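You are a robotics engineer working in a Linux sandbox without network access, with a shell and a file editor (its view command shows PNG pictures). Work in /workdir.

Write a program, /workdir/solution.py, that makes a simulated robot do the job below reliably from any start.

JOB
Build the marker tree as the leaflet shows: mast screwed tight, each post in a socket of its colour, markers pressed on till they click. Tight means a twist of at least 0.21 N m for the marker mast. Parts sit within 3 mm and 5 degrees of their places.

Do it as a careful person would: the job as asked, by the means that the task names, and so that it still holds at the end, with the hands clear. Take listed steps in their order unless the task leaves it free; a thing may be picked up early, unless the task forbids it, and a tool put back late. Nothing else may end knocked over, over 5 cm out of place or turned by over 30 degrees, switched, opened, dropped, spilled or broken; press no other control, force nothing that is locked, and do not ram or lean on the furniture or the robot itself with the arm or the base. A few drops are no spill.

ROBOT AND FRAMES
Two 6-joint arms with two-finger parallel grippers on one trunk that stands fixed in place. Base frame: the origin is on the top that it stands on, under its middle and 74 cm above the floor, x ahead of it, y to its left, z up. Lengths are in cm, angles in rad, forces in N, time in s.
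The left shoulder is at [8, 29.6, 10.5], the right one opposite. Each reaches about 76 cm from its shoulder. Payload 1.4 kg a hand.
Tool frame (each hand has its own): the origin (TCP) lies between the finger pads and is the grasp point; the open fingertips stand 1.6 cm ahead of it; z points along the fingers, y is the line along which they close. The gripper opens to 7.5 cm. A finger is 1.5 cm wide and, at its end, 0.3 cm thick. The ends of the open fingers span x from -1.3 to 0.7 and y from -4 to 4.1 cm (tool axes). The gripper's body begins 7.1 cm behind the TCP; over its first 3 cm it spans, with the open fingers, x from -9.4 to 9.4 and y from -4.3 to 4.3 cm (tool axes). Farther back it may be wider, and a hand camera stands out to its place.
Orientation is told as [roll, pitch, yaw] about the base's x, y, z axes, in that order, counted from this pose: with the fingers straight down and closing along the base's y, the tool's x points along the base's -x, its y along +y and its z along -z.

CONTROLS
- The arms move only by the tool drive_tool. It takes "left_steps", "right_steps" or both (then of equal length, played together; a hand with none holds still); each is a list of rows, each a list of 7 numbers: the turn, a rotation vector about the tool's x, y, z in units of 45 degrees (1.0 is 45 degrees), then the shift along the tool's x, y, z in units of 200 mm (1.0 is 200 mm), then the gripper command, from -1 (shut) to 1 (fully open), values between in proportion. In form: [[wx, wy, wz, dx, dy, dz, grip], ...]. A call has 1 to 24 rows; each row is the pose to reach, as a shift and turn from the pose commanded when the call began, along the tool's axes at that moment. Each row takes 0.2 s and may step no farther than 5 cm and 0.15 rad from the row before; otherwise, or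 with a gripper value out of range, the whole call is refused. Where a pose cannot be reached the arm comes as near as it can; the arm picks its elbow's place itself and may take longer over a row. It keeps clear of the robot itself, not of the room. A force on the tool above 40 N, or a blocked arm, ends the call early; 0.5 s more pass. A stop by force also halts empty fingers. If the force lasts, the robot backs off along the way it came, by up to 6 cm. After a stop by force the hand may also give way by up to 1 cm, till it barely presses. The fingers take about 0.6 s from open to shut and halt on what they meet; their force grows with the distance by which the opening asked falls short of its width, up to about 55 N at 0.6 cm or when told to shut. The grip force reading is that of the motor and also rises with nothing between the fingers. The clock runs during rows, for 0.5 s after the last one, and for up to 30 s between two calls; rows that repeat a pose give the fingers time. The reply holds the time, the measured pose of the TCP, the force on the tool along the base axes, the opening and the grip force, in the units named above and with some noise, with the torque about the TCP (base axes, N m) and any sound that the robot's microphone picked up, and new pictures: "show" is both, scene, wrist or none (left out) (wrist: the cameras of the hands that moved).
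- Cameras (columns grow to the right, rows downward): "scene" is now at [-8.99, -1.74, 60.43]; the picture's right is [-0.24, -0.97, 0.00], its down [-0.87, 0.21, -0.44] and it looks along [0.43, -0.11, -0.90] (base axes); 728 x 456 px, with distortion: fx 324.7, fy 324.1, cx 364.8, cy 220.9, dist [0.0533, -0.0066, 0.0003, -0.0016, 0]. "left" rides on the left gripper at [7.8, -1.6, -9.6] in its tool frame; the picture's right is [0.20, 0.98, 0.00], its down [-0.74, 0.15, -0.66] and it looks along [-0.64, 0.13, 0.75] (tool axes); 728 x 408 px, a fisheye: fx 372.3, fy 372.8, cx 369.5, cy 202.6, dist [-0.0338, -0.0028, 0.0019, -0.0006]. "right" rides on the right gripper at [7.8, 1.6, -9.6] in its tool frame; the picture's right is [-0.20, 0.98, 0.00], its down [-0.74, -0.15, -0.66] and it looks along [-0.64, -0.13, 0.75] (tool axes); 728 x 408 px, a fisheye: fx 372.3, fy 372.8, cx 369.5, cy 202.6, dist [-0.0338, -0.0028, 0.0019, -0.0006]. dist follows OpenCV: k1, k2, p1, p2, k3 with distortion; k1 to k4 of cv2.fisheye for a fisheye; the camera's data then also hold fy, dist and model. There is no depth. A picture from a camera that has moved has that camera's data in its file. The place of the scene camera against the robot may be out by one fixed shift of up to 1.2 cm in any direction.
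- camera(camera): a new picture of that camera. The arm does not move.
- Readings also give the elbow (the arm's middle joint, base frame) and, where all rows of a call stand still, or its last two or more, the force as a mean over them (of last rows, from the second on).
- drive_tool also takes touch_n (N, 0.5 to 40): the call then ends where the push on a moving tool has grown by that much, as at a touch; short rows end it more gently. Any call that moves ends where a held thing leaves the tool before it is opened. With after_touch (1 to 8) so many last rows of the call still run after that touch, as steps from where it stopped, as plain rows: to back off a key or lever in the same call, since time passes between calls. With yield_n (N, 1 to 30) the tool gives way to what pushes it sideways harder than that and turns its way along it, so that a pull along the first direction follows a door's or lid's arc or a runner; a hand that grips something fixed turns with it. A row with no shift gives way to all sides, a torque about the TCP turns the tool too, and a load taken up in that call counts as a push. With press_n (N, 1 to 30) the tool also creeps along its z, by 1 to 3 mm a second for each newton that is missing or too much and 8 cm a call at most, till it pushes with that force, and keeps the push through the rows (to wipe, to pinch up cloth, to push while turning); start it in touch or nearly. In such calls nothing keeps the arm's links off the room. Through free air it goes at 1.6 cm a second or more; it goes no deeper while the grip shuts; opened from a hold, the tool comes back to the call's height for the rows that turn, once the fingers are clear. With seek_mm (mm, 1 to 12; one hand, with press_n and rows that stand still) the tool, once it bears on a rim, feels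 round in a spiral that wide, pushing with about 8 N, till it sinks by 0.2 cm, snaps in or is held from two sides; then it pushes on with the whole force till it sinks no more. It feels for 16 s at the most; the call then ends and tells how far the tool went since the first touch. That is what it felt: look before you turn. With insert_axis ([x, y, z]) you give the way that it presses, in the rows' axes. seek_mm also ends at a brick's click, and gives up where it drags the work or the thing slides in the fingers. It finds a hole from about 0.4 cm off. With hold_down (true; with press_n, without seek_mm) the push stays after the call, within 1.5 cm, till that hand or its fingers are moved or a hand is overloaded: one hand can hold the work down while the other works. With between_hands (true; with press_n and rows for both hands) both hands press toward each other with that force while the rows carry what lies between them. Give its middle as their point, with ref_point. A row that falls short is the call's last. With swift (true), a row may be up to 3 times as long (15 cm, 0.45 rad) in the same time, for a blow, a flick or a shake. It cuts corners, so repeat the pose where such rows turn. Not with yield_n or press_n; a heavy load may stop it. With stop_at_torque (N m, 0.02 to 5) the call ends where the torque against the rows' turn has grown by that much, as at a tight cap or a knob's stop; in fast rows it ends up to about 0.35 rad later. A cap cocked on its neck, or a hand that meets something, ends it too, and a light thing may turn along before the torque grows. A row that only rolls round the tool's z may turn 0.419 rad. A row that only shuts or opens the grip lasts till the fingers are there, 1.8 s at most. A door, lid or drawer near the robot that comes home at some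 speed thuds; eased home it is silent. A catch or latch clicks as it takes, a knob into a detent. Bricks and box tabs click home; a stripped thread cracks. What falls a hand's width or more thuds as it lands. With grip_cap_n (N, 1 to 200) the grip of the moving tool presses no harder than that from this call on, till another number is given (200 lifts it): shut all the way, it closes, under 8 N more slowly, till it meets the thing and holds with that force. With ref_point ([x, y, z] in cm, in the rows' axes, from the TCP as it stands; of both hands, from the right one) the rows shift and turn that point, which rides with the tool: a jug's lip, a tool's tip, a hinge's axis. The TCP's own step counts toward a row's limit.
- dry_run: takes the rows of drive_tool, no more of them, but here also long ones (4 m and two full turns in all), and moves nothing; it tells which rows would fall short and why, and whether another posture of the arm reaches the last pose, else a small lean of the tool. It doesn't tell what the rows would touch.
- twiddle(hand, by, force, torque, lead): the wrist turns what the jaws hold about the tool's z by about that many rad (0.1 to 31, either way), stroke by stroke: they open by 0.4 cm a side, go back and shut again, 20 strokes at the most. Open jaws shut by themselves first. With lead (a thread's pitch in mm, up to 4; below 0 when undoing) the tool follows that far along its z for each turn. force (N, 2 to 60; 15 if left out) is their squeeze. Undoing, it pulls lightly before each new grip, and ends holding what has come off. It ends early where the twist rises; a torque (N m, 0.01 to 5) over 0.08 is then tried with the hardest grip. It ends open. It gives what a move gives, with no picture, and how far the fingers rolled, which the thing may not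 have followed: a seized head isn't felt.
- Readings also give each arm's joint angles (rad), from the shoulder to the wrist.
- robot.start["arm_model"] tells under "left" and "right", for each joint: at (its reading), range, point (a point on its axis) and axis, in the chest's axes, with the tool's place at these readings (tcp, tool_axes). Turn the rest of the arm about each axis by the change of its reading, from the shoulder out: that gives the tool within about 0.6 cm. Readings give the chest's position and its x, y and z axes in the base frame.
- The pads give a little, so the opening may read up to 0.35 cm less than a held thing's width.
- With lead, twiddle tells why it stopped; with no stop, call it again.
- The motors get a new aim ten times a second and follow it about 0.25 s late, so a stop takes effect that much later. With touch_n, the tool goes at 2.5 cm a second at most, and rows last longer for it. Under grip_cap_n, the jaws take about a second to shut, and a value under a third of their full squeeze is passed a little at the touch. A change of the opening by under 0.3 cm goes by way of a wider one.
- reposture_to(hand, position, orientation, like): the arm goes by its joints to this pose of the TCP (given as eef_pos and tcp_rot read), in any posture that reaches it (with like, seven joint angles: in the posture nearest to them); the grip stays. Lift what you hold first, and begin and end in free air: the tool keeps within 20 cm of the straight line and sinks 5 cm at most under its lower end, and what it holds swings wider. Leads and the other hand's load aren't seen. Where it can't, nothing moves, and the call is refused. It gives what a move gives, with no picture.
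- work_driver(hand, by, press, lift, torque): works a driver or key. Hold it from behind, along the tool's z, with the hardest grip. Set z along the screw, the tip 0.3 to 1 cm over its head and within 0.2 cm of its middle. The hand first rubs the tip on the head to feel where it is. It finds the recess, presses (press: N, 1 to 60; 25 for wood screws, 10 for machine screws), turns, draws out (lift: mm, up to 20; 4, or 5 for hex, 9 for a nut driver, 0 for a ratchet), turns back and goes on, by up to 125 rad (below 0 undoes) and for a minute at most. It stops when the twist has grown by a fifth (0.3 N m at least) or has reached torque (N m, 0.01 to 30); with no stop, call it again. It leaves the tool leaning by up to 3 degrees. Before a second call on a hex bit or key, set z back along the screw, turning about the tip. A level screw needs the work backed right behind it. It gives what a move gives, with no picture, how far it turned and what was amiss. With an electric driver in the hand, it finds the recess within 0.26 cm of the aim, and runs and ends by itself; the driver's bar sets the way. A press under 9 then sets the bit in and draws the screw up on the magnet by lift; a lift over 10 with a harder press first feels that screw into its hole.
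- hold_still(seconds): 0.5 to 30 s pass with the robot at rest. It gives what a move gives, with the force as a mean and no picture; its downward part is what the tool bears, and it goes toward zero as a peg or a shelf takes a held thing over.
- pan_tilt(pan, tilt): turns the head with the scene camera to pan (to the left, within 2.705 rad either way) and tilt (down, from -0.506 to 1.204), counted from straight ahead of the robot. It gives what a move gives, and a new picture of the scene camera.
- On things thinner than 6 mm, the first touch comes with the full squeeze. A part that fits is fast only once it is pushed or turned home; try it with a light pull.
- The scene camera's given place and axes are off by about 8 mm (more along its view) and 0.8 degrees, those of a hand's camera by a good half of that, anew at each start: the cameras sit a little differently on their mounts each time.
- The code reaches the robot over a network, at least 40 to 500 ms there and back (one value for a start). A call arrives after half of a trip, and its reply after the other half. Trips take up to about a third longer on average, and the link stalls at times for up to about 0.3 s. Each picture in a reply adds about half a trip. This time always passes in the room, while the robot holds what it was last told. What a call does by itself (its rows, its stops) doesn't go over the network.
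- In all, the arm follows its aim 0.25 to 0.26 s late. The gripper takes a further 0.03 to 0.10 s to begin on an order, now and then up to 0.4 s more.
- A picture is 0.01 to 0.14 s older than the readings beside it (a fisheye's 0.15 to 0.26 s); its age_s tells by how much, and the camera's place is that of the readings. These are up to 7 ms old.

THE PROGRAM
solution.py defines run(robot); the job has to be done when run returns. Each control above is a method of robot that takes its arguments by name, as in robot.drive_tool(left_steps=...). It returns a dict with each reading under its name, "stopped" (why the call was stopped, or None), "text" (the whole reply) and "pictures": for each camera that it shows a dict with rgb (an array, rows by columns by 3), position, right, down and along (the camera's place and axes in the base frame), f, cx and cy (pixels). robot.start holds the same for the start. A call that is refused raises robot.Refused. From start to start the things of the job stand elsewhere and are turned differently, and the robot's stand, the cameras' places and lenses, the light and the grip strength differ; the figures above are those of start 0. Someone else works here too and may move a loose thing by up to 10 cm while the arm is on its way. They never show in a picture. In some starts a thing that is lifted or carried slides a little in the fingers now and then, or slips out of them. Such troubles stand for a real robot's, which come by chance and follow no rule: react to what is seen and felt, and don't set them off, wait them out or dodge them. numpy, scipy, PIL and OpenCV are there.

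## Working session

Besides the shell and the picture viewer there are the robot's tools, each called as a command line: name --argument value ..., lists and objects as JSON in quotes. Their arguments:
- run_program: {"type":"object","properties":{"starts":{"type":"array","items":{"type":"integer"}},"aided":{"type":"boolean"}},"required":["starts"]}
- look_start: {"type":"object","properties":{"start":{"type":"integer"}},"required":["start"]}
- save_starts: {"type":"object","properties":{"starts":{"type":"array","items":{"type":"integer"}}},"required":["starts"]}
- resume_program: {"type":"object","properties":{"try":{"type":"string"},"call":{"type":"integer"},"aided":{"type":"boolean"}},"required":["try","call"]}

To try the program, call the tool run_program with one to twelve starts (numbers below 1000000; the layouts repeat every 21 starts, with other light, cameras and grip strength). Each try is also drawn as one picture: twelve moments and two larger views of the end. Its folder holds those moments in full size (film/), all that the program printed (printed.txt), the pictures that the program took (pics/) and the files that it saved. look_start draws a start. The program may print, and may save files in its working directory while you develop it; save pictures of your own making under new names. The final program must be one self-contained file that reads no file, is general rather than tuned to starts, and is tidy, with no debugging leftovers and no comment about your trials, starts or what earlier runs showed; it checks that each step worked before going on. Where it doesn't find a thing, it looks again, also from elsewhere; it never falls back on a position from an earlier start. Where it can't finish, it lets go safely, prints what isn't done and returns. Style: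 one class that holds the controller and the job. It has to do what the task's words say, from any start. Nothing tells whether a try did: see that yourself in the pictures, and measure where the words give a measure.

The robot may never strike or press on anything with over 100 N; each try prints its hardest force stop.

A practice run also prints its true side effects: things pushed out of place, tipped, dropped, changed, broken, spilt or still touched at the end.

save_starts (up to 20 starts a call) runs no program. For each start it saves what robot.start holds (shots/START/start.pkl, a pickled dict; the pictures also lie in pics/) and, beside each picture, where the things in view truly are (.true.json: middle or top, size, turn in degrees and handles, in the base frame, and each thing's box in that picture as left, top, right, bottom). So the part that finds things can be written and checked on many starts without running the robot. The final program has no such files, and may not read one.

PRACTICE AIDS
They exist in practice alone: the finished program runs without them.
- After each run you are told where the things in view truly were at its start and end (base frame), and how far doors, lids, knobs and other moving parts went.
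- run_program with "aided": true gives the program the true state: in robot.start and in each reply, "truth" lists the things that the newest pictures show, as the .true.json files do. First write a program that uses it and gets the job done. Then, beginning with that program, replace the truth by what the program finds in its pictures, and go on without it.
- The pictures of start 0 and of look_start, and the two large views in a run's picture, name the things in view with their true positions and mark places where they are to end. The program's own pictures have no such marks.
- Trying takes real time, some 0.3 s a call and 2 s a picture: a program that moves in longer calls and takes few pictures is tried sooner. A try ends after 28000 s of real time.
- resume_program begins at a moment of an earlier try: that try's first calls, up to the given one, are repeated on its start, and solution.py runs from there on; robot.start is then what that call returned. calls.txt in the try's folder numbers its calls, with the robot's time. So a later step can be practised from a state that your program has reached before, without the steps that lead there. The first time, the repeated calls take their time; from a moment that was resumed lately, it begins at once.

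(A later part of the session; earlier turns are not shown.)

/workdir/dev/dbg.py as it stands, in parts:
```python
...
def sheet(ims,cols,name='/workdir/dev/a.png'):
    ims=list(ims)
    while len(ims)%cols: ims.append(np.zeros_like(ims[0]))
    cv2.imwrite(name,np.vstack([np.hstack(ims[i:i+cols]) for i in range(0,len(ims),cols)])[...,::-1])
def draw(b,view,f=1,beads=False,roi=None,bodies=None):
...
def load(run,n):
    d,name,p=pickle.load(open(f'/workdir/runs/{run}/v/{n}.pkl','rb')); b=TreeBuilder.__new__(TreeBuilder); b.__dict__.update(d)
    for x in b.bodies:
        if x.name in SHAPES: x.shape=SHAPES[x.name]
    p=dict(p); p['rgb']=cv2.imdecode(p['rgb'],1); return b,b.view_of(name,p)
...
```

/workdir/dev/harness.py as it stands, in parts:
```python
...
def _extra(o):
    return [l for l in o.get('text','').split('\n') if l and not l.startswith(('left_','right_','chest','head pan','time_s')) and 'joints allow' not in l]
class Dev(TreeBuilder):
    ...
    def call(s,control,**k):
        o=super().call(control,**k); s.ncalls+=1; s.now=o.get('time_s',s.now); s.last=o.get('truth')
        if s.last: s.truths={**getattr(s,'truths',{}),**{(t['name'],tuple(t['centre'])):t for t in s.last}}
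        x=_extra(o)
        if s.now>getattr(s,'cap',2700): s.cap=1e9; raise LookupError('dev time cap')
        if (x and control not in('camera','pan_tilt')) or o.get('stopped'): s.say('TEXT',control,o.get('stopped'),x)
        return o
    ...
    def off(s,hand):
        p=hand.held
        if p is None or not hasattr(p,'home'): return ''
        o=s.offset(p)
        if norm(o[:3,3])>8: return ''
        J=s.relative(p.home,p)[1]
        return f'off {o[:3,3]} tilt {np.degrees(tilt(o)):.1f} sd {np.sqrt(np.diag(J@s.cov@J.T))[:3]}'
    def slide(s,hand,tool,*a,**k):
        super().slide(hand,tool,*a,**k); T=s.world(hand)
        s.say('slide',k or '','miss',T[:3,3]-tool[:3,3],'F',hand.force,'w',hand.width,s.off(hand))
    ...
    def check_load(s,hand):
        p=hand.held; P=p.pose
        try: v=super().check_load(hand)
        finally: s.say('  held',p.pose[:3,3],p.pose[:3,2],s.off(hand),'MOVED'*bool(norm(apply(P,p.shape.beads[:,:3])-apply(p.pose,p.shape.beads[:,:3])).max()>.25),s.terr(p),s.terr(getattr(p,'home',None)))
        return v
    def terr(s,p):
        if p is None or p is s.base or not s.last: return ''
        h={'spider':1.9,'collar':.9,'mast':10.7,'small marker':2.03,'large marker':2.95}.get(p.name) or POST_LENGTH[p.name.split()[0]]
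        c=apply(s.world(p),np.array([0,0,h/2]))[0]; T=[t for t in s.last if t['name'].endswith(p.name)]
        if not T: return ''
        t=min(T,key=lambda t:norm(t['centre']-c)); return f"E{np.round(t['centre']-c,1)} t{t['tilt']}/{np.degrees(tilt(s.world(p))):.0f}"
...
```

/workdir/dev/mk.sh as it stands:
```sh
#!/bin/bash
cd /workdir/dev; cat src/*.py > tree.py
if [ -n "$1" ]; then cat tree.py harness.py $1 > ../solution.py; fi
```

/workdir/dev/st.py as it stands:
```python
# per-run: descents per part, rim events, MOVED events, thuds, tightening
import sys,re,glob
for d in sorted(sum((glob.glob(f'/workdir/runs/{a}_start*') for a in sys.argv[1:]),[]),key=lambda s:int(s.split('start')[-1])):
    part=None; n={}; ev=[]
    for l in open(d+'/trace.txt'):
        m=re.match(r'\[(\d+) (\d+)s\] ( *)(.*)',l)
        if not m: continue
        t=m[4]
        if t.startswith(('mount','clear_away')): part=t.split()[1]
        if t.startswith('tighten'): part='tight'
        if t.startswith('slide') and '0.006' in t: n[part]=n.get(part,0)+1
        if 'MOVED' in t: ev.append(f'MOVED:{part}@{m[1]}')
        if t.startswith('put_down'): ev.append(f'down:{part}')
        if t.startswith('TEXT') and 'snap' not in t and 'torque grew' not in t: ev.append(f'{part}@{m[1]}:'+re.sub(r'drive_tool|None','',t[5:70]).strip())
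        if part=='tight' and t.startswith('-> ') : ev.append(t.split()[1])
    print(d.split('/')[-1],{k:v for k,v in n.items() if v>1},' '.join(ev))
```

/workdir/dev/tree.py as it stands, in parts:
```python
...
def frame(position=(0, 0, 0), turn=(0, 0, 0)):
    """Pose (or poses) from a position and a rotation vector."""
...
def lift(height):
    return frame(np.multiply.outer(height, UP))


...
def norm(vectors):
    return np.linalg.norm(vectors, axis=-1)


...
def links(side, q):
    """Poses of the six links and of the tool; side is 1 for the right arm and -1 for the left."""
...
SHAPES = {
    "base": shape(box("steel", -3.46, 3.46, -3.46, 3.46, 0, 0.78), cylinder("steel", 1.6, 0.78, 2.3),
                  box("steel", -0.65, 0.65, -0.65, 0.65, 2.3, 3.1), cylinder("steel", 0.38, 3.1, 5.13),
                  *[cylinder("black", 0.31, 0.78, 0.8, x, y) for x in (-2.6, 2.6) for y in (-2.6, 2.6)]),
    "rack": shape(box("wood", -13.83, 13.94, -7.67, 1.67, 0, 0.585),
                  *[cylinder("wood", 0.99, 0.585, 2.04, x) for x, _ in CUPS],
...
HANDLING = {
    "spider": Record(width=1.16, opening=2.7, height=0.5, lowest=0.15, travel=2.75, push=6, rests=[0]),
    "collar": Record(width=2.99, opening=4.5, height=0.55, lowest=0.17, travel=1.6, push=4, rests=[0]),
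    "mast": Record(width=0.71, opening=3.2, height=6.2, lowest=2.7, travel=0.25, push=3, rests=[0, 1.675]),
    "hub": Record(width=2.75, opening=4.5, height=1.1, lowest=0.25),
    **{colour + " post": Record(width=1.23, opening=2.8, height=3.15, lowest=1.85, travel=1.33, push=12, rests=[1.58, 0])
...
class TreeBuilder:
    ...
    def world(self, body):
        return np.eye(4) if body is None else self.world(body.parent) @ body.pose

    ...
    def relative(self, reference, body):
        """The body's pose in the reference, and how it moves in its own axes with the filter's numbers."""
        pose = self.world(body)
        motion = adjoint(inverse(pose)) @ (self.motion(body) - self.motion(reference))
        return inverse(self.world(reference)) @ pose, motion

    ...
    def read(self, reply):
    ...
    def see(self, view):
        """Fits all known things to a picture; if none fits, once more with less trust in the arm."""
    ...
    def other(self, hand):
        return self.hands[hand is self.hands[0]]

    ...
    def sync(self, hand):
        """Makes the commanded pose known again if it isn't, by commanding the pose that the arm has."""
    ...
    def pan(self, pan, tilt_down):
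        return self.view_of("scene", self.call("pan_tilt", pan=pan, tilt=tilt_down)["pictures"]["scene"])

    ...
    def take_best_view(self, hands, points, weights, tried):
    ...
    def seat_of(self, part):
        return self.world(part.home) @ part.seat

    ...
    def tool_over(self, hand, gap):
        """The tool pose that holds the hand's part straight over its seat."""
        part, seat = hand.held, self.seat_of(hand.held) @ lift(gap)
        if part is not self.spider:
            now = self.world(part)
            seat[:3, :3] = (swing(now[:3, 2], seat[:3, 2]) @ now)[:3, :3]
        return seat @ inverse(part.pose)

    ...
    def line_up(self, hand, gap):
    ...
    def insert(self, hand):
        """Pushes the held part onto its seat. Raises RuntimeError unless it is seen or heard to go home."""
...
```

```bash
cd /workdir/dev; awk '/DEV DROP/{f=1} f' ../runs/027_start12/trace.txt | grep -v "travel\|slide {'shake': 0.008}" | sed -n 1,75p | cut -c1-210
```

```text
[322 790s]       RAISE DEV DROP of blue post at [30.66 -1.61 10.88]
[322 790s] recover
[323 792s] mount bp22
[323 792s]   search (bp22)
[326 800s]     pic 84 scene base:87 rack:91 foot:93 foot:89 spid:95 mast:81 rp21:93 yp23:94 rp24:92 bp25:94 yp26:89 sm27:99 sm28:93 sm29:99 sm30:92 sm31:93
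[326 800s]     found bp22 [33.   -0.03  0.69] 1.00 tilt 91
[326 800s]   plan bp22 relay  6.0 left z [-0.28 -0.65 -0.71] x [ 0.28  0.65 -0.7 ] cpu 0.6
[326 800s]   plan bp22 direct  13.6 left z [-0.21 -0.49 -0.84] x [-0.33 -0.77  0.54] cpu 0.8
[326 800s]   plan bp22 relay thorough 5.9 left z [-0.28 -0.65 -0.7 ] x [ 0.28  0.65 -0.71] cpu 1.6
[326 800s]   plan bp22 direct thorough 14.5 left z [-0.21 -0.48 -0.85] x [-0.33 -0.78  0.53] cpu 2.0
[326 800s]   pick bp22 .
[326 800s]     grasp left bp22 . [-1.09  0.    3.85]
[329 816s]       pic 85 left fing:79 base:53 rack:54 foot:85 spid:79 mast:86 coll:9 rp21:49 bp22:80 yp23:64 bp25:61 yp26:11 sm27:72 sm29:99 sm30:99
[330 818s]       slide  miss [0.17 0.13 0.38] F [ 3.3 -0.6  0.2] w 2.78 
[332 822s]       pic 86 left fing:85 base:46 rack:83 foot:97 spid:71 rp21:33 bp22:60 bp25:68 yp26:49 sm29:39 sm30:39 sm31:25
[335 829s]     slide  miss [-0.12  0.06 -0.47] F [ 0.1  0.4 -1.3] w 1.16 
[336 829s]     pic 87 left bp22:60 fing:83 base:53 rack:76 foot:97 spid:71 mast:54 coll:55 rp21:55 yp26:11 sm29:59 sm30:46
[336 829s]       held [-2.01  0.03  3.43] [ 0.72 -0.   -0.7 ]   E[-0.1 -0.1 -0. ] t92/91 E[-0.  -0.9 -0.1] t0/0
[336 829s]   carry left
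[336 829s]     -> False cpu 0.0
[336 829s]   put_down left
[336 829s]     plan bp22 direct  inf  cpu 0.1
[336 829s]     plan bp22 direct  inf  cpu 0.4
[336 829s]     plan bp22 direct  inf  cpu 0.2
[336 829s]     plan bp22 direct  inf  cpu 0.2
[336 829s]     plan bp22 direct  inf  cpu 0.4
[336 829s]     plan bp22 direct  6.5 left z [ 0.41  0.42 -0.81] x [0.57 0.58 0.59] cpu 0.6
[336 829s]     plan bp22 direct  inf  cpu 0.2
[336 829s]     plan bp22 direct  inf  cpu 0.1
[336 829s]     plan bp22 direct  13.7 right z [ 0.35 -0.39 -0.85] x [ 0.12 -0.88  0.45] cpu 0.4
[336 829s]     plan bp22 direct  inf  cpu 0.4
[336 829s]     plan bp22 direct  inf  cpu 0.3
[336 829s]     plan bp22 direct  inf  cpu 0.1
[336 829s]     plan bp22 direct  inf  cpu 0.2
[336 829s]     plan bp22 direct  inf  cpu 0.2
[336 829s]     plan bp22 direct  inf  cpu 0.2
[340 850s]     slide {'push': 3.5} miss [-0.41  0.06  0.03] F [ 1.8 -0.9  4.7] w 1.16 
[340 850s]     let_go left
[342 854s]       slide  miss [-0.16  0.03 -0.27] F [ 0.8  0.1 -0.9] w 2.85 
[343 854s]     pic 88 left fing:87 foot:77 spid:71 bp22:56 rp24:77 lm20:43 sm32:40
[343 854s]   plan bp22 relay  5.1 left z [ 0.4   0.41 -0.82] x [0.57 0.58 0.58] cpu 0.4
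[343 854s]   plan bp22 direct  6.5 left z [ 0.4   0.41 -0.82] x [0.57 0.58 0.58] cpu 0.6
[343 854s]   pick bp22 .
[343 854s]     grasp left bp22 . [-1.09  0.    3.56]
[346 866s]       pic 89 left fing:93 base:53 foot:86 spid:95 mast:71 coll:91 bp22:84 yp23:91 rp24:85
[347 868s]       slide  miss [0.03 0.09 0.19] F [-0.8 -0.7  1.6] w 2.85 
[349 872s]       pic 90 left fing:82 base:40 foot:84 spid:99 bp22:66 yp23:85
[352 879s]     slide  miss [-0.08  0.04 -0.13] F [-0.2 -0.9 -1.7] w 1.17 
[353 879s]     pic 91 left bp22:70 fing:79 base:49 foot:86 spid:98 yp23:89
[353 879s]       held [2.26 0.   2.97] [-0.82 -0.   -0.57]   E[-0.  -0.1 -0.2] t91/91 E[-0.  -0.9 -0.1] t0/0
[353 879s]   carry left
[356 903s]     -> True cpu 10.1
[356 903s]   insert left
[357 903s]     pic 92 left bp22:75 fing:93 spid:94 mast:71 coll:82 rp21:73 yp23:65 rp24:61 yp26:63 sm32:54
[357 903s]       held [ 2.2  -0.02  2.77] [-0.82  0.   -0.57] off [ 0.21 -0.12  3.28] tilt 0.7 sd [0.19 0.02 0.05]  E[ 0.1  0.1 -0. ] t1/1 E[-0.  -0.9 -0.1] t0/0
[357 903s]     line_up left 1.68
[362 917s]       pic 93 left bp22:76 fing:92 base:37 spid:84 mast:70 coll:84 rp21:73 yp23:65 rp24:63 yp26:71 sm32:28
[362 917s]         held [ 2.22 -0.02  2.75] [-0.82  0.   -0.57] off [-0.11 -0.08  1.69] tilt 0.1 sd [0.17 0.02 0.05]  E[ 0.2  0.2 -0. ] t1/0 E[-0.  -0.9 -0.1] t0/0
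[364 922s]       pic 94 left bp22:77 fing:93 base:4 spid:84 mast:69 coll:85 rp21:76 yp23:67 rp24:61 yp26:72 sm32:28
[364 922s]         held [ 2.24 -0.03  2.74] [-0.82  0.   -0.57] off [ 0.06 -0.1   1.61] tilt 0.1 sd [0.16 0.02 0.04]  E[ 0.2  0.1 -0.1] t1/0 E[-0.  -0.9 -0.1] t0/0
[369 936s]       pic 95 left bp22:76 fing:93 base:33 spid:87 mast:70 coll:96 rp21:74 yp23:66 rp24:63 yp26:70
[369 936s]         held [ 2.25 -0.03  2.73] [-0.82  0.   -0.57] off [-0.08  0.02  1.64] tilt 0.1 sd [0.15 0.02 0.04]  E[0.2 0.2 0. ] t1/0 E[-0.  -0.9 -0.1] t0/0
[370 941s]     slide {'shake': 0.006} miss [0.03 0.06 0.39] F [-0.3 -1.4  2.1] w 1.17 off [-0.05  0.04  1.42] tilt 0.3 sd [0.15 0.03 0.04]
[371 945s]     slide {'push': 4, 'shake': 0.012} miss [0.03 0.04 0.04] F [ 0.  -3.2  5.6] w 1.17 off [-0.04  0.02  1.37] tilt 0.1 sd [0.15 0.04 0.05]
[372 945s]     pic 96 left fing:95 base:30 spid:83 mast:71 coll:74 rp21:76 bp22:71 yp23:70 rp24:61 yp26:76
[372 945s]       rim off [-0.05 -0.04  1.37] tilt 0.3 sd [0.15 0.02 0.03] E[ 0.2  0.2 -0. ] t1/0 E[-0.  -0.9 -0.1] t0/0
[373 947s]     slide  miss [-0.06  0.07 -0.13] F [0.2 1.5 0.2] w 1.17 off [-0.1  -0.06  1.81] tilt 0.5 sd [0.15 0.03 0.04]
[373 947s]     line_up left 1.68
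[375 950s]       pic 97 left bp22:76 fing:90 base:2 spid:84 mast:68 coll:86 rp21:69 yp23:65 rp24:59 yp26:70
[375 950s]         held [ 2.34 -0.04  2.66] [-0.82  0.   -0.57] off [0.01 0.02 1.74] tilt 0.3 sd [0.14 0.02 0.04]  E[0.3 0.3 0. ] t1/0 E[-0.  -0.9 -0.1] t0/0
[376 956s]     slide {'shake': 0.006} miss [0.06 0.12 0.32] F [-0.4  1.9  2.1] w 1.17 off [-0.11  0.1   1.36] tilt 0.6 sd [0.14 0.03 0.04]
[377 959s]     slide {'push': 4, 'shake': 0.012} miss [ 0.03  0.11 -0.  ] F [ 0.6 -2.2  2.8] w 1.17 off [-0.12  0.05  1.33] tilt 0.3 sd [0.14 0.04 0.04]
[378 959s]     pic 98 left fing:96 base:29 spid:80 mast:68 coll:94 rp21:77 bp22:73 yp23:69 rp24:58 yp26:77
[378 959s]       rim off [-0.14  0.06  1.36] tilt 0.4 sd [0.14 0.02 0.03] E[ 0.4  0.4 -0. ] t0/0 E[-0.  -0.9 -0.1] t0/0
[379 962s]     slide  miss [-0.04  0.22 -0.2 ] F [ 0.6 -0.2 -0.8] w 1.17 off [-0.26 -0.03  1.74] tilt 0.7 sd [0.14 0.03 0.04]
```

```bash
cd /workdir/dev; sed -n 368,372p ../runs/027_start12/calls.txt | cut -c1-120; cat >> harness.py <<'E'
def restore_pic(robot,run,n):
    d=Dev.__new__(Dev); d.__dict__.update(_pk.load(open(f'/workdir/runs/{run}/v/{n}.pkl','rb'))[0]); d.robot=robot; d.depth=0; d.read(robot.start); d.cap=d.now+1500
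    for x in d.bodies:
        if x.name in SHAPES: x.shape=SHAPES[x.name]
    return d
E
cat > x13.py <<'E'
def run(robot):
    d=restore_pic(robot,'027_start12',95); h=d.hands[0]; p=h.held; how=HANDLING[p.name]
    d.check_load(h)
    for k in range(3):
        d.line_up(h,how.travel+.35)
        d.slide(h,frame((.2*(k==1),-.2*(k==1),0))@d.tool_over(h,how.travel),0.12,shake=0.006)
        axis=-links(h.side,h.command)[-1][2,:3]; t=d.now
        r=d.call('drive_tool',left_steps=[[0]*6+[-1]]*2,press_n=8,seek_mm=5,insert_axis=axis.tolist())
        print(_extra(r),r['stopped'],d.now-t,d.off(h),h.force,h.width)
        h.synced=False; d.sync(h); d.check_load(h); print(d.off(h),d.terr(p),h.force)
        d.slide(h,lift(2.0)@d.world(h),.25)
E
./mk.sh x13.py
```

```text
368 935.9 s drive_tool
369 936.0 s camera
370 941.2 s drive_tool
371 944.7 s drive_tool
372 944.8 s camera
```

resume_program --try "027_start12" --call 369 --aided true

```text
start 12: the program ran to its end; ended at 1074 s after 39 calls; force stops 0; side effects: mk post4 is still touched; picture: runs/028_start12/film.png
truly, at the start (base frame, cm): marker spider middle [34.3, 30.1, 1.0], turned -90.0 degrees; clamp collar middle [40.7, 43.7, 0.5], turned 57.0 degrees; red post middle [29.0, -0.7, 3.5], turned -90.0 degrees; blue post middle [29.0, -20.3, 5.6], turned -90.0 degrees; yellow post middle [29.0, -10.5, 4.5], turned -90.0 degrees; red post middle [29.0, -15.4, 3.5], turned -90.0 degrees; blue post middle [29.0, -5.6, 5.6], turned -90.0 degrees; yellow post middle [29.0, -25.2, 4.5], turned -90.0 degrees; marker mast middle [26.2, 50.5, 5.4], turned 61.0 degrees; small marker middle [39.2, -14.0, 1.0], turned 66.0 degrees; small marker middle [36.6, -19.6, 1.0], turned -50.0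 degrees; small marker middle [12.6, 11.3, 1.0], turned 56.0 degrees; small marker middle [11.6, 0.2, 1.0], turned 11.0 degrees; small marker middle [15.3, -23.4, 1.0], turned -63.0 degrees; small marker middle [34.4, 13.5, 1.0], turned -126.0 degrees; large marker middle [10.9, 49.8, 1.5], turned 18.0 degrees
truly, at the end (base frame, cm): marker spider middle [26.8, 11.6, 3.3], turned -90.0 degrees; clamp collar middle [26.7, 12.5, 4.0], turned 7.0 degrees; red post middle [26.8, 4.1, 5.7], turned -114.0 degrees; blue post middle [29.0, -20.3, 5.6], turned -90.0 degrees; yellow post middle [33.7, 16.2, 6.7], turned -45.0 degrees; red post middle [26.4, 19.1, 5.7], turned -30.0 degrees; blue post middle [32.8, 11.6, 8.9], turned -91.0 degrees; yellow post middle [21.9, 9.5, 6.7], turned 15.0 degrees; marker mast middle [26.8, 12.5, 9.8], turned -51.0 degrees; small marker middle [39.2, -14.0, 1.0], turned 66.0 degrees; small marker middle [36.6, -19.6, 1.0], turned -50.0 degrees; small marker middle [12.6, 11.3, 1.0], turned 56.0 degrees; small marker middle [11.6, 0.2, 1.0], turned 11.0 degrees; small marker middle [15.3, -23.4, 1.0], turned -63.0 degrees; small marker middle [18.0, 59.6, 1.0], turned -28.0 degrees; large marker middle [10.9, 49.8, 1.5], turned 18.0 degrees
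['the left tool went since the first touch: [-0.5, -0.27, -1.08]', 'stopped in row 2 (left hand): it sank and bears again, or is held from two sides; the commanded pose is now the measured one'] stopped in row 2 (left hand): it sank and bears again, or is held from two sides; the commanded pose is now the measured one 15.899999999999977 off [ 0.07 -0.1   0.5 ] tilt 8.9 sd [0.14 0.04 0.05] [ 2.4  0.8 -0.6] 1.18
off [ 0.06 -0.01  0.53] tilt 8.9 sd [0.14 0.02 0.04] E[0.3 0.3 0.1] t5/9 [ 0.4 -0.3 -0.3]
['the left tool went since the first touch: [-0.32, -0.33, -0.22]'] None 17.299999999999955 off [0.6  0.3  1.09] tilt 9.8 sd [0.13 0.04 0.04] [ 1.5 -1.5 11.2] 1.18
off [0.44 0.63 1.47] tilt 10.8 sd [0.12 0.02 0.04] E[0.4 0.3 0.1] t6/11 [-0.3 -3.6 -0.5]
['the left tool went since the first touch: [0.35, 1.5, -2.02]', 'stopped in row 2 (left hand): it sank and bears again, or is held from two sides; the commanded pose is now the measured one'] stopped in row 2 (left hand): it sank and bears again, or is held from two sides; the commanded pose is now the measured one 18.59999999999991 off [-1.56  0.94 -0.61] tilt 6.6 sd [0.16 0.04 0.06] [ 0.2 -0.2 -0.6] 1.18
off [-1.61  0.98 -0.55] tilt 6.5 sd [0.15 0.02 0.06] E[0.3 0.2 0. ] t4/7 [0.5 0.6 1.1]
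```

```bash
cd /workdir/dev; rm -f a.png; cat > t28.py <<'E'
from dbg import *
ims=[]
for run,n in (('027_start12',90),('027_start12',91),('027_start12',92),('027_start12',97)):
    b,v=load(run,n); h=v.camera.parent
    if h.held is not None:
        b.picture=lambda name: v; b.check_load(h)
    else: b.see(v)
    ims.append(draw(b,v,2,roi=(164,0,564,408)))
sheet(ims,2)
E
OMP_NUM_THREADS=1 python t28.py
```

```text
(no output)
```

View /workdir/dev/a.png

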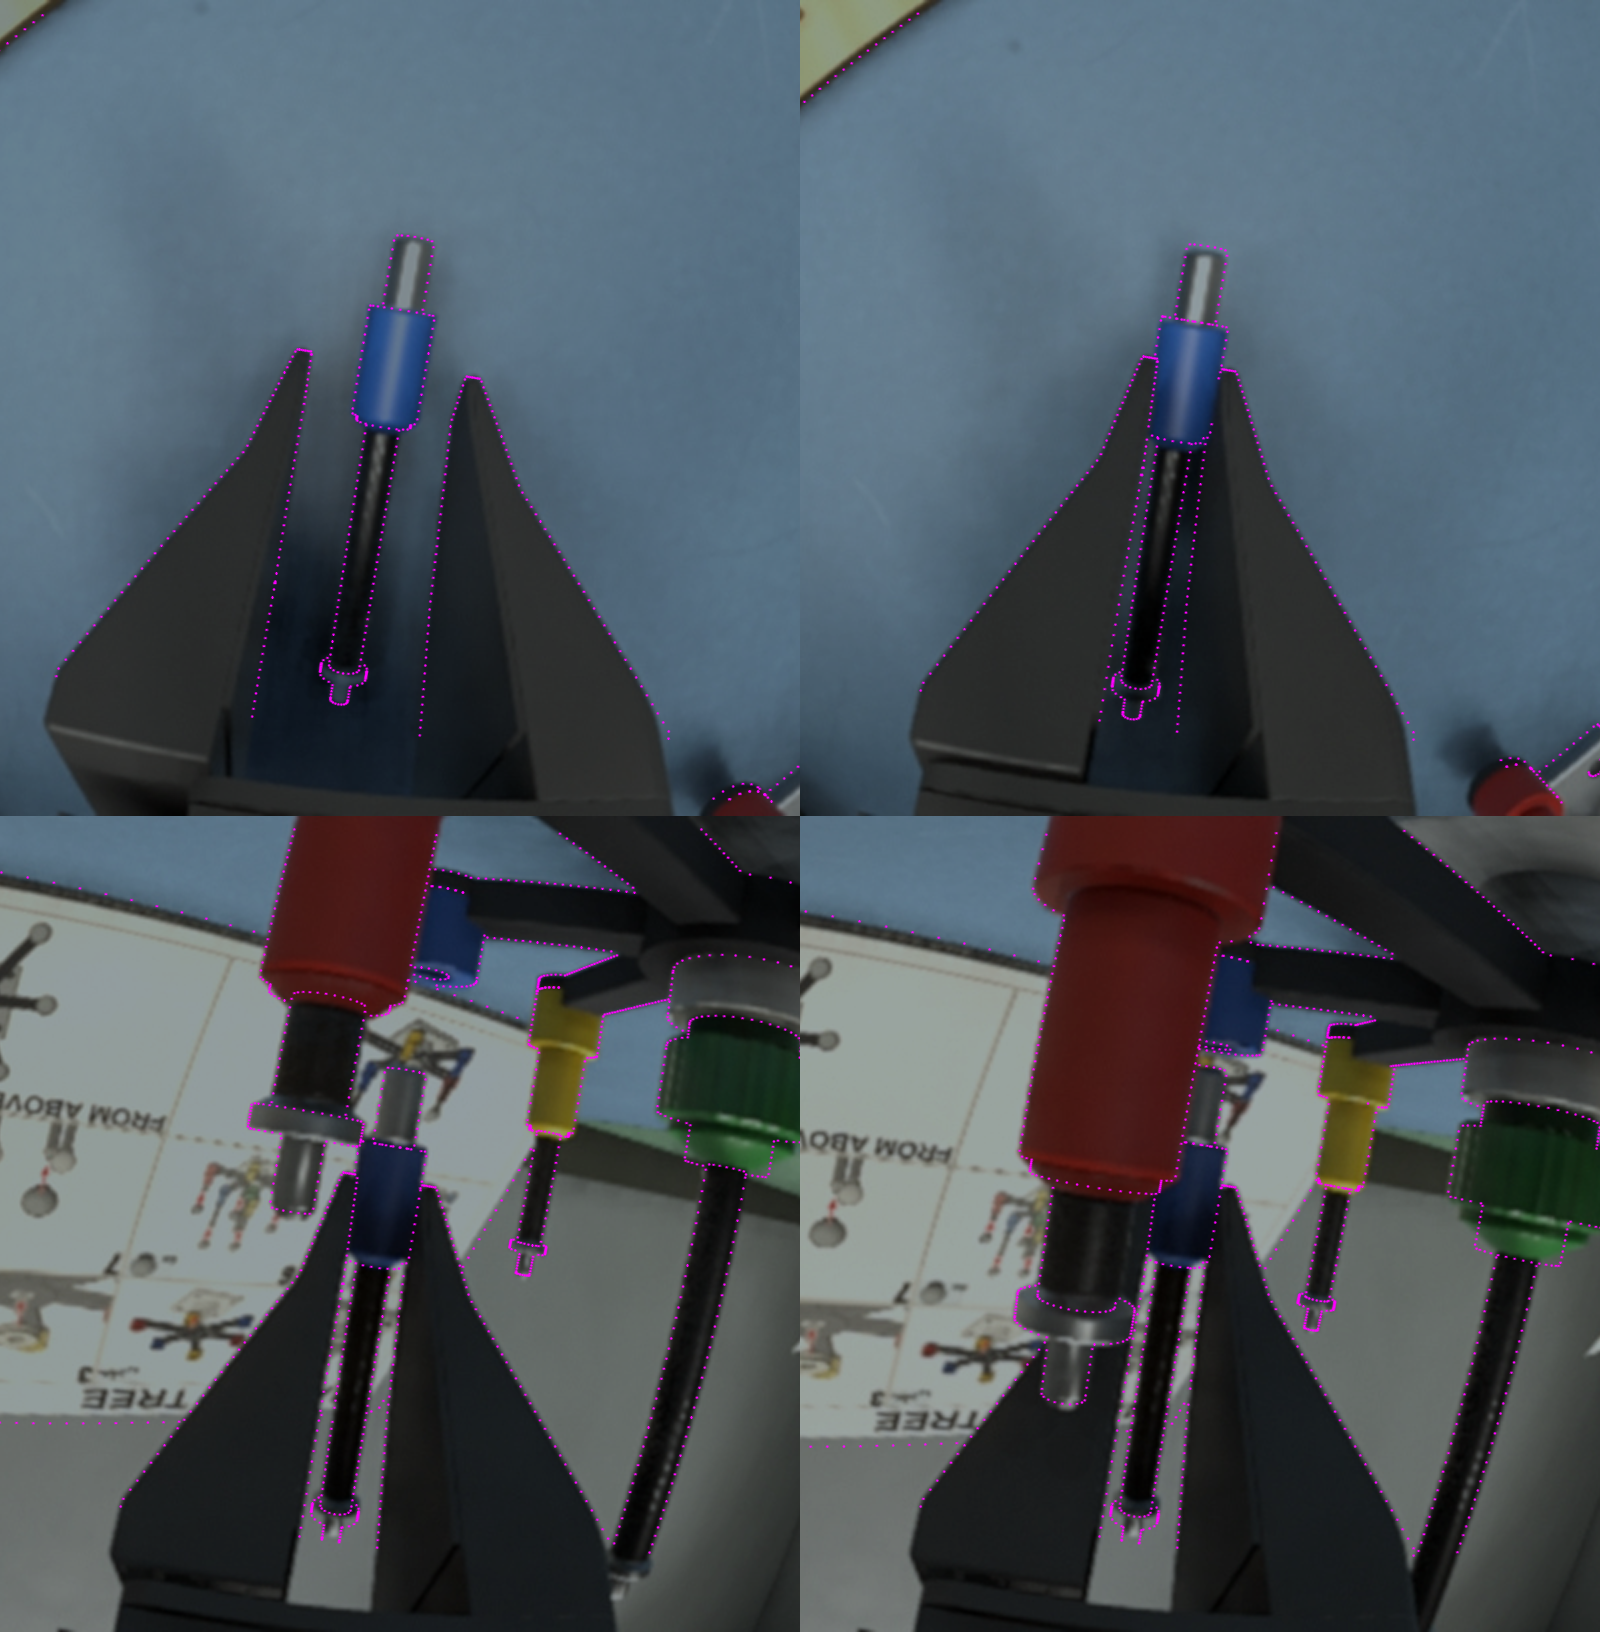

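```bash
cd /workdir/dev; cat > x13.py <<'E'
def run(robot):
    d=restore_pic(robot,'027_start12',95); h=d.hands[0]; p=h.held; how=HANDLING[p.name]
    d.check_load(h); print(d.off(h),d.terr(p))
    c=d.seat_of(p)[:3,3]
    v=d.see(d.pan(np.arctan2(c[1],c[0]+15),1.1)); print('scene',v.scores.get(p.number),d.off(h),d.terr(p))
    tried=[]
    for k in range(3):
        v=d.take_best_view([d.other(h)],c[None],np.ones(1),tried)
        if v is not None: d.see(v); print('other',norm(d.relative(v.camera,p)[0][:3,3]),v.scores.get(p.number),d.off(h),d.terr(p))
    d.insert(h); print('in',d.off(h),d.terr(p))
E
./mk.sh x13.py
```

```text
(no output)
```

resume_program --try "027_start12" --call 369 --aided true

```text
start 12: the program ran to its end; ended at 980 s after 18 calls; force stops 0; side effects: mk post4 is still touched; picture: runs/029_start12/film.png
truly, at the start (base frame, cm): marker spider middle [34.3, 30.1, 1.0], turned -90.0 degrees; clamp collar middle [40.7, 43.7, 0.5], turned 57.0 degrees; red post middle [29.0, -0.7, 3.5], turned -90.0 degrees; blue post middle [29.0, -20.3, 5.6], turned -90.0 degrees; yellow post middle [29.0, -10.5, 4.5], turned -90.0 degrees; red post middle [29.0, -15.4, 3.5], turned -90.0 degrees; blue post middle [29.0, -5.6, 5.6], turned -90.0 degrees; yellow post middle [29.0, -25.2, 4.5], turned -90.0 degrees; marker mast middle [26.2, 50.5, 5.4], turned 61.0 degrees; small marker middle [39.2, -14.0, 1.0], turned 66.0 degrees; small marker middle [36.6, -19.6, 1.0], turned -50.0 degrees; small marker middle [12.6, 11.3, 1.0], turned 56.0 degrees; small marker middle [11.6, 0.2, 1.0], turned 11.0 degrees; small marker middle [15.3, -23.4, 1.0], turned -63.0 degrees; small marker middle [34.4, 13.5, 1.0], turned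 -126.0 degrees; large marker middle [10.9, 49.8, 1.5], turned 18.0 degrees
truly, at the end (base frame, cm): marker spider middle [26.8, 11.6, 3.3], turned -90.0 degrees; clamp collar middle [26.7, 12.5, 4.0], turned 7.0 degrees; red post middle [26.8, 4.1, 5.6], turned -114.0 degrees; blue post middle [29.0, -20.3, 5.6], turned -90.0 degrees; yellow post middle [33.7, 16.2, 6.6], turned -45.0 degrees; red post middle [26.4, 19.1, 5.7], turned -30.0 degrees; blue post middle [32.1, 9.7, 7.7], turned -90.0 degrees; yellow post middle [21.9, 9.5, 6.7], turned 15.0 degrees; marker mast middle [26.8, 12.5, 9.8], turned -51.0 degrees; small marker middle [39.2, -14.0, 1.0], turned 66.0 degrees; small marker middle [36.6, -19.6, 1.0], turned -50.0 degrees; small marker middle [12.6, 11.3, 1.0], turned 56.0 degrees; small marker middle [11.6, 0.2, 1.0], turned 11.0 degrees; small marker middle [15.3, -23.4, 1.0], turned -63.0 degrees; small marker middle [18.0, 59.6, 1.0], turned -28.0 degrees; large marker middle [10.9, 49.8, 1.5], turned 18.0 degrees
off [-0.08  0.02  1.64] tilt 0.1 sd [0.15 0.02 0.04] E[0.2 0.2 0. ] t1/0
scene None off [-0.07  0.02  1.65] tilt 0.1 sd [0.15 0.02 0.04] E[ 0.2  0.2 -0. ] t1/0
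other 29.782781903424723 0.7634931801431117 off [-0.23  0.22  1.72] tilt 0.4 sd [0.04 0.02 0.02] E[-0.   0.  -0.1] t1/0
other 43.74646218148737 0.6909561623062698 off [-0.22  0.22  1.73] tilt 0.5 sd [0.04 0.03 0.02] E[-0.   0.  -0.1] t1/0
other 40.04405271712845 0.9230551912599841 off [-0.23  0.21  1.73] tilt 0.5 sd [0.05 0.03 0.03] E[ 0.1  0.  -0.1] t1/0
in off [ 0.21 -0.23 -0.18] tilt 0.5 sd [0.06 0.04 0.03] E[0.2 0.1 0.1] t0/0
```

```bash
cd /workdir/dev; python st.py 027 | cut -c1-420; awk '/^\[33[0-9] /{f=1} f' ../runs/027_start13/trace.txt | grep -v "travel\|slide {'shake': 0.008}\|pic " | sed -n 1,46p | cut -c1-190
```

```text
027_start2 {} down:sm30 down:mast (0.20,-4.30) 0.45
027_start5 {} down:mast (1.00,-3.60) 0.47
027_start11 {'bp22': 2, 'bp25': 2} (1.05,-3.50) 0.61 MOVED:bp22@292 MOVED:bp25@320
027_start12 {'bp22': 44} down:sm32 (1.00,-3.50) 0.46 bp22@321:['heard: thud'] down:bp22 down:bp22 bp22@598:["left hand out of reach, approached as far as th down:bp22
027_start13 {'yp26': 2, 'bp25': 5} (1.05,-3.55) 0.43 yp26@286:["right hand out of reach, approached as far as t
027_start14 {} down:mast down:sm32 (0.20,-4.30) 0.48
027_start15 {} down:spid down:spid down:spid down:spid down:spid down:spid down:spid down:spid down:spid down:spid down:spid down:spid down:spid down:spid down:spid down:spid down:spid down:spid down:spid down:spid down:spid down:spid down:spid down:spid down:spid MOVED:spid@436 down:spid down:spid down:spid down:spid down:spid down:spid down:spid down:spid down:spid down:spid MOVED:spid@646 down:spid down:spid down:
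027_start17 {} (1.10,-3.45) 0.45 down:sm31 down:sm31 down:sm31
027_start18 {} down:sm29 down:sm27 (0.10,-4.40) 0.54 lm20@507:['heard: thud'] down:lm20
027_start19 {} down:sm27
027_start28 {'mast': 3, 'bp25': 2} down:sm28 MOVED:mast@138 (0.15,-1.60) 0.43 MOVED:bp25@420
027_start30 {'yp26': 2} (0.20,-4.35) 0.43 MOVED:yp26@265 MOVED:yp26@273
[332 793s]     slide  miss [-0.14  0.05 -0.48] F [-0.5  0.3 -1.5] w 1.16 
[333 793s]       held [1.38 0.01 3.07] [-0.5   0.   -0.87]   E[-0.   0.1 -0.2] t1/0 E[ 0.7 -0.5 -0.1] t0/0
[333 793s]   carry righ
[335 800s]     -> True cpu 0.4
[335 800s]   insert righ
[336 800s]       held [1.43 0.02 3.04] [-0.5   0.   -0.86] off [-0.15 -0.24  3.02] tilt 0.8 sd [0.16 0.07 0.06]  E[ 0.1  0.  -0.1] t1/1 E[ 0.7 -0.5 -0.1] t0/0
[336 800s]     line_up righ 1.68
[338 804s]         held [1.43 0.01 3.04] [-0.49  0.   -0.87] off [-0.07 -0.06  1.61] tilt 0.6 sd [0.14 0.06 0.06]  E[ 0.1  0.  -0.2] t0/1 E[ 0.7 -0.5 -0.1] t0/0
[339 809s]     slide {'shake': 0.006} miss [-0.1   0.01  0.32] F [-1.8 -0.7  2.1] w 1.16 off [-0.08 -0.07  1.35] tilt 0.1 sd [0.14 0.07 0.06]
[340 813s]     slide {'push': 4, 'shake': 0.012} miss [-0.18  0.05 -0.52] F [1.7 1.1 0.2] w 1.16 off [-0.19 -0.13  0.81] tilt 0.8 sd [0.14 0.07 0.06]
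[341 815s]     slide {'push': 6.0} miss [-0.29  0.03 -0.07] F [ 0.3 -1.4  8.8] w 1.16 off [-0.26 -0.2  -0.07] tilt 0.7 sd [0.14 0.07 0.06]
[342 817s]     slide {'push': 12} miss [-0.5   0.03 -0.17] F [ 0.  -0.8  9.8] w 1.16 off [-0.42 -0.38 -0.18] tilt 1.2 sd [0.14 0.07 0.06]
[343 820s]     slide  miss [ 0.05  0.17 -0.08] F [ 0.5 -0.2 -2.1] w 1.16 off [-0.09  0.16  1.85] tilt 0.1 sd [0.14 0.07 0.06]
[343 820s]     line_up righ 1.68
[347 830s]         held [1.44 0.02 3.04] [-0.49  0.   -0.87] off [-0.13 -0.06  1.54] tilt 0.4 sd [0.13 0.06 0.06]  E[ 0.2  0.  -0.1] t1/0 E[ 0.7 -0.5 -0.1] t0/0
[349 834s]         held [1.45 0.02 3.05] [-0.49  0.   -0.87] off [-0.08  0.02  1.67] tilt 0.1 sd [0.12 0.06 0.06]  E[ 0.1  0.  -0.1] t1/0 E[ 0.7 -0.5 -0.1] t0/0
[350 839s]     slide {'shake': 0.006} miss [-0.11  0.03  0.26] F [-2.2  0.   3.4] w 1.16 off [-0.1  -0.05  1.3 ] tilt 0.2 sd [0.12 0.06 0.06]
[351 843s]     slide {'push': 4, 'shake': 0.012} miss [-0.23  0.1  -0.43] F [ 1.8  0.5 -1.4] w 1.16 off [-0.27 -0.11  0.9 ] tilt 0.7 sd [0.13 0.06 0.06]
[352 845s]     slide {'push': 6.0} miss [-0.29  0.07  0.03] F [0.  0.  6.4] w 1.16 off [-0.29 -0.17  0.03] tilt 0.8 sd [0.13 0.06 0.06]
[353 847s]     slide {'push': 12} miss [-0.46  0.03 -0.19] F [ 0.6  2.5 11.1] w 1.16 off [-0.41 -0.34 -0.19] tilt 1.2 sd [0.13 0.06 0.06]
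[354 850s]     slide  miss [ 0.01  0.18 -0.07] F [ 0.4 -0.5 -0.5] w 1.16 off [-0.12  0.15  1.86] tilt 0.4 sd [0.13 0.07 0.06]
[354 850s]     line_up righ 1.68
[357 856s]         held [1.45 0.02 3.05] [-0.49  0.   -0.87] off [-0.02 -0.04  1.56] tilt 0.2 sd [0.12 0.05 0.06]  E[ 0.2 -0.  -0.1] t1/0 E[ 0.7 -0.5 -0.1] t0/0
[358 861s]     slide {'shake': 0.006} miss [-0.07 -0.13  0.31] F [-2.3 -0.5  1.5] w 1.16 off [-0.03 -0.02  1.34] tilt 0.1 sd [0.12 0.06 0.06]
[359 865s]     slide {'push': 4, 'shake': 0.012} miss [-0.2  -0.12 -0.48] F [1.1 0.3 0.2] w 1.16 off [-0.16 -0.15  0.84] tilt 1.0 sd [0.12 0.06 0.06]
[360 867s]     slide {'push': 6.0} miss [-0.27  0.01  0.03] F [-0.2  1.4  7.7] w 1.16 off [-0.22 -0.2   0.03] tilt 0.6 sd [0.12 0.06 0.06]
[361 869s]     slide {'push': 12} miss [-0.5   0.06 -0.18] F [ 0.8 -0.3 10.4] w 1.16 off [-0.45 -0.35 -0.19] tilt 1.3 sd [0.12 0.06 0.06]
[362 872s]     slide  miss [ 0.14  0.16 -0.05] F [-0.5 -0.1 -1.1] w 1.16 off [-0.04  0.23  1.88] tilt 0.5 sd [0.12 0.06 0.06]
[362 872s]     line_up righ 1.68
[364 875s]         held [1.45 0.02 3.06] [-0.49  0.   -0.87] off [-0.04 -0.07  1.57] tilt 0.4 sd [0.12 0.05 0.06]  E[ 0.2  0.  -0.1] t1/0 E[ 0.7 -0.5 -0.1] t0/0
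[365 880s]     slide {'shake': 0.006} miss [-0.06 -0.02  0.29] F [-3.5  0.5  2.4] w 1.16 off [ 0.03 -0.08  1.32] tilt 0.1 sd [0.12 0.06 0.06]
[366 884s]     slide {'push': 4, 'shake': 0.012} miss [-0.19  0.03 -0.51] F [ 0.5  1.4 -0.8] w 1.16 off [-0.13 -0.18  0.81] tilt 0.9 sd [0.12 0.06 0.06]
[367 886s]     slide {'push': 6.0} miss [-0.26 -0.05  0.02] F [-1.2 -0.3  3.8] w 1.16 off [-0.19 -0.23  0.01] tilt 0.7 sd [0.12 0.06 0.06]
[368 888s]     slide {'push': 12} miss [-0.45 -0.01 -0.23] F [-0.9  1.  10.1] w 1.16 off [-0.37 -0.37 -0.24] tilt 1.3 sd [0.12 0.06 0.06]
[369 890s]     slide  miss [-0.02  0.13 -0.12] F [ 0.7  0.5 -0.3] w 1.16 off [-0.12  0.09  1.81] tilt 0.3 sd [0.12 0.06 0.06]
[369 890s]     RAISE the blue post doesn't go onto its seat
[369 890s] recover
[370 893s]   slide  miss [ 0.05 -0.02 -0.07] F [-0.4 -0.6 -1.8] w 1.16 off [-0.07  0.1   4.24] tilt 0.2 sd [0.12 0.06 0.06]
[370 893s] mount bp25
[370 893s]   carry righ
[371 898s]     -> True cpu 0.4
[371 898s]   insert righ
[372 898s]       held [1.45 0.02 3.06] [-0.49 -0.   -0.87] off [0.   0.03 3.2 ] tilt 0.1 sd [0.11 0.05 0.05]  E[ 0.   0.2 -0.2] t1/0 E[ 0.7 -0.5 -0.1] t0/0
[372 898s]     line_up righ 1.68
[374 902s]         held [1.45 0.02 3.07] [-0.49 -0.   -0.87] off [-0.04  0.02  1.64] tilt 0.1 sd [0.11 0.05 0.05]  E[ 0.1  0.2 -0.1] t1/0 E[ 0.7 -0.5 -0.1] t0/0
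[375 907s]     slide {'shake': 0.006} miss [-0.06 -0.03  0.31] F [-1.9 -1.5  2.6] w 1.16 off [-0.01 -0.04  1.34] tilt 0.4 sd [0.11 0.05 0.05]
```

```bash
cd /workdir/dev; grep -B12 -A12 "RAISE a move was refused" ../runs/027_start28/trace.txt | cut -c1-190; grep -B4 "large marker can't be" ../runs/027_start18/trace.txt | cut -c1-190
```

```text
[174 458s]       slide {'shake': 0.008} miss [-0.11 -0.05 -0.36] F [ -1.9   1.4 -10.3] w 0.67 off [-0.13 -0.08  0.24] tilt 0.4 sd [0.06 0.04 0.06]
[175 458s]       pic 52 right mast:85 fing:91 base:88 rack:72 foot:90 spid:97 coll:86 rp21:97 bp22:96 yp23:94 rp24:98 bp25:82 yp26:85 sm27:99 sm29:93 sm30:99 sm31:99 sm32:91
[175 458s]         held [-0.36 -0.04  6.28] [ 0.05  0.01 -1.  ] off [-0.06 -0.    0.23] tilt 0.2 sd [0.05 0.02 0.06]  E[ 0.  -0.  -0.2] t0/0 
[176 463s]     slide {'shake': 0.006} miss [0.   0.05 0.26] F [-1.   2.7 -7.9] w 0.68 off [-0.02  0.05  0.21] tilt 0.4 sd [0.05 0.03 0.06]
[177 467s]     slide {'push': 3, 'shake': 0.012} miss [ 0.03  0.05 -0.02] F [-0.9  2.5 -5.2] w 0.68 off [-0.    0.04  0.23] tilt 0.3 sd [0.06 0.04 0.06]
[178 468s]     slide {'push': 1.5} miss [-0.01  0.05  0.22] F [ 0.2  4.3 -4. ] w 0.68 off [0.03 0.06 0.22] tilt 0.4 sd [0.06 0.04 0.06]
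[179 469s]     slide {'push': 3} miss [-0.01  0.04  0.21] F [-1.9  3.  -4.9] w 0.68 off [0.03 0.05 0.21] tilt 0.4 sd [0.06 0.04 0.06]
[180 469s]     pic 53 right mast:89 fing:91 base:82 rack:93 foot:88 spid:96 coll:84 rp21:99 bp22:97 yp23:94 rp24:98 bp25:82 yp26:86 sm27:99 sm29:93 sm30:99 sm31:90 sm32:91
[180 469s]       held [-0.36 -0.04  6.29] [ 0.05  0.01 -1.  ] off [-0.04  0.02  0.2 ] tilt 0.4 sd [0.05 0.02 0.06]  E[ 0.  -0.  -0.2] t0/0 
[180 469s]   screw righ [-0.05  0.01  6.31]
[180 469s]     sweep righ [-0.05  0.01  6.31] 2.20
[180 469s]       -> (3.35,-0.85) cpu 0.0
[180 469s]     RAISE a move was refused: row 1 steps farther than a row can; nothing moved
[180 469s] recover
[182 475s]   slide  miss [ 0.22 -0.16  1.65] F [-0.1  0.7 -1.4] w 2.47 
[182 475s] mount mast
[182 475s]   plan mast relay  0.3 left z [ 0.19 -0.32 -0.93] x [-0.46  0.8  -0.37] cpu 0.1
[182 475s]   plan mast direct  3.4 right z [ 0.  0. -1.] x [ 0.87 -0.5   0.  ] cpu 0.0
[182 475s]   grasp righ mast . [ 0.17 -0.1   6.4 ]
[183 476s]     travel righ [ 0.93  0.13  1.56  1.49  1.57 -1.68]
[187 491s]     pic 54 right fing:96 base:79 rack:99 foot:91 spid:97 mast:92 coll:85 lm20:99 sm29:99
[188 494s]     slide  miss [ 0.03 -0.01  0.07] F [0.6 1.6 0.6] w 3.18 
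[189 497s]     slide {'shake': 0.008} miss [ 0.02 -0.09 -0.02] F [-0.1  0.6  0.6] w 3.18 
[190 497s]     pic 55 right fing:95 base:61 rack:99 foot:91 spid:96 mast:93 coll:84 lm20:99 sm29:99
[191 501s]     slide {'shake': 0.008} miss [-0.01 -0.07 -0.06] F [0.2 1.2 0.3] w 3.18 
[533 1234s]       slide {'shake': 0.008} miss [ 0.07 -0.02  0.3 ] F [-0.2 -0.2  1.1] w 2.55 off [0.03 0.08 1.37] tilt 0.3 sd [0.07 0.07 0.05]
[534 1238s]       slide {'shake': 0.008} miss [ 0.14 -0.01  0.  ] F [ 0.5 -1.9  0.4] w 2.55 off [0.01 0.14 1.07] tilt 0.1 sd [0.07 0.07 0.05]
[535 1238s]       pic 135 left lm20:43 fing:86 rack:93 foot:76 spid:96 mast:96 rp21:81 bp22:93 yp23:93 sm27:99 sm29:99 sm30:90 sm32:99
[535 1238s]         held [0.72 0.05 1.83] [-0.6 -0.  -0.8] off [-0.04  0.27  1.08] tilt 0.1 sd [0.04 0.07 0.04]  E[-0.1  0.   0.1] t5/0 E[-0.1 -0.  -0.1] t0/0
[535 1238s]       RAISE the large marker can't be made out in the fingers
--
[537 1242s]     -> True cpu 0.0
[537 1242s]   insert left
[538 1242s]     pic 136 left lm20:43 fing:86 rack:93 foot:47 spid:99 mast:96 rp21:83 bp22:92 yp23:96 sm27:99 sm29:93 sm30:94 sm32:99
[538 1242s]       held [0.72 0.05 1.83] [-0.6 -0.  -0.8] off [-0.25  0.18  2.15] tilt 0.7 sd [0.04 0.07 0.05]  E[-0.2  0.1 -0. ] t5/1 E[-0.1 -0.  -0.1] t0/0
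[538 1242s]     RAISE the large marker can't be made out in the fingers
--
[539 1245s]     -> True cpu 0.0
[539 1245s]   insert left
[540 1245s]     pic 137 left lm20:33 fing:62 rack:91 foot:91 spid:99 mast:82 rp21:99 bp22:93 yp26:99 sm27:99 sm32:99
[540 1245s]       held [0.72 0.05 1.83] [-0.6 -0.  -0.8] off [-0.05 -0.04  2.93] tilt 0.3 sd [0.04 0.08 0.05]  E[-0.1  0.1  0. ] t5/0 E[-0.1 -0.  -0.1] t0/0
[540 1245s]     RAISE the large marker can't be made out in the fingers
```

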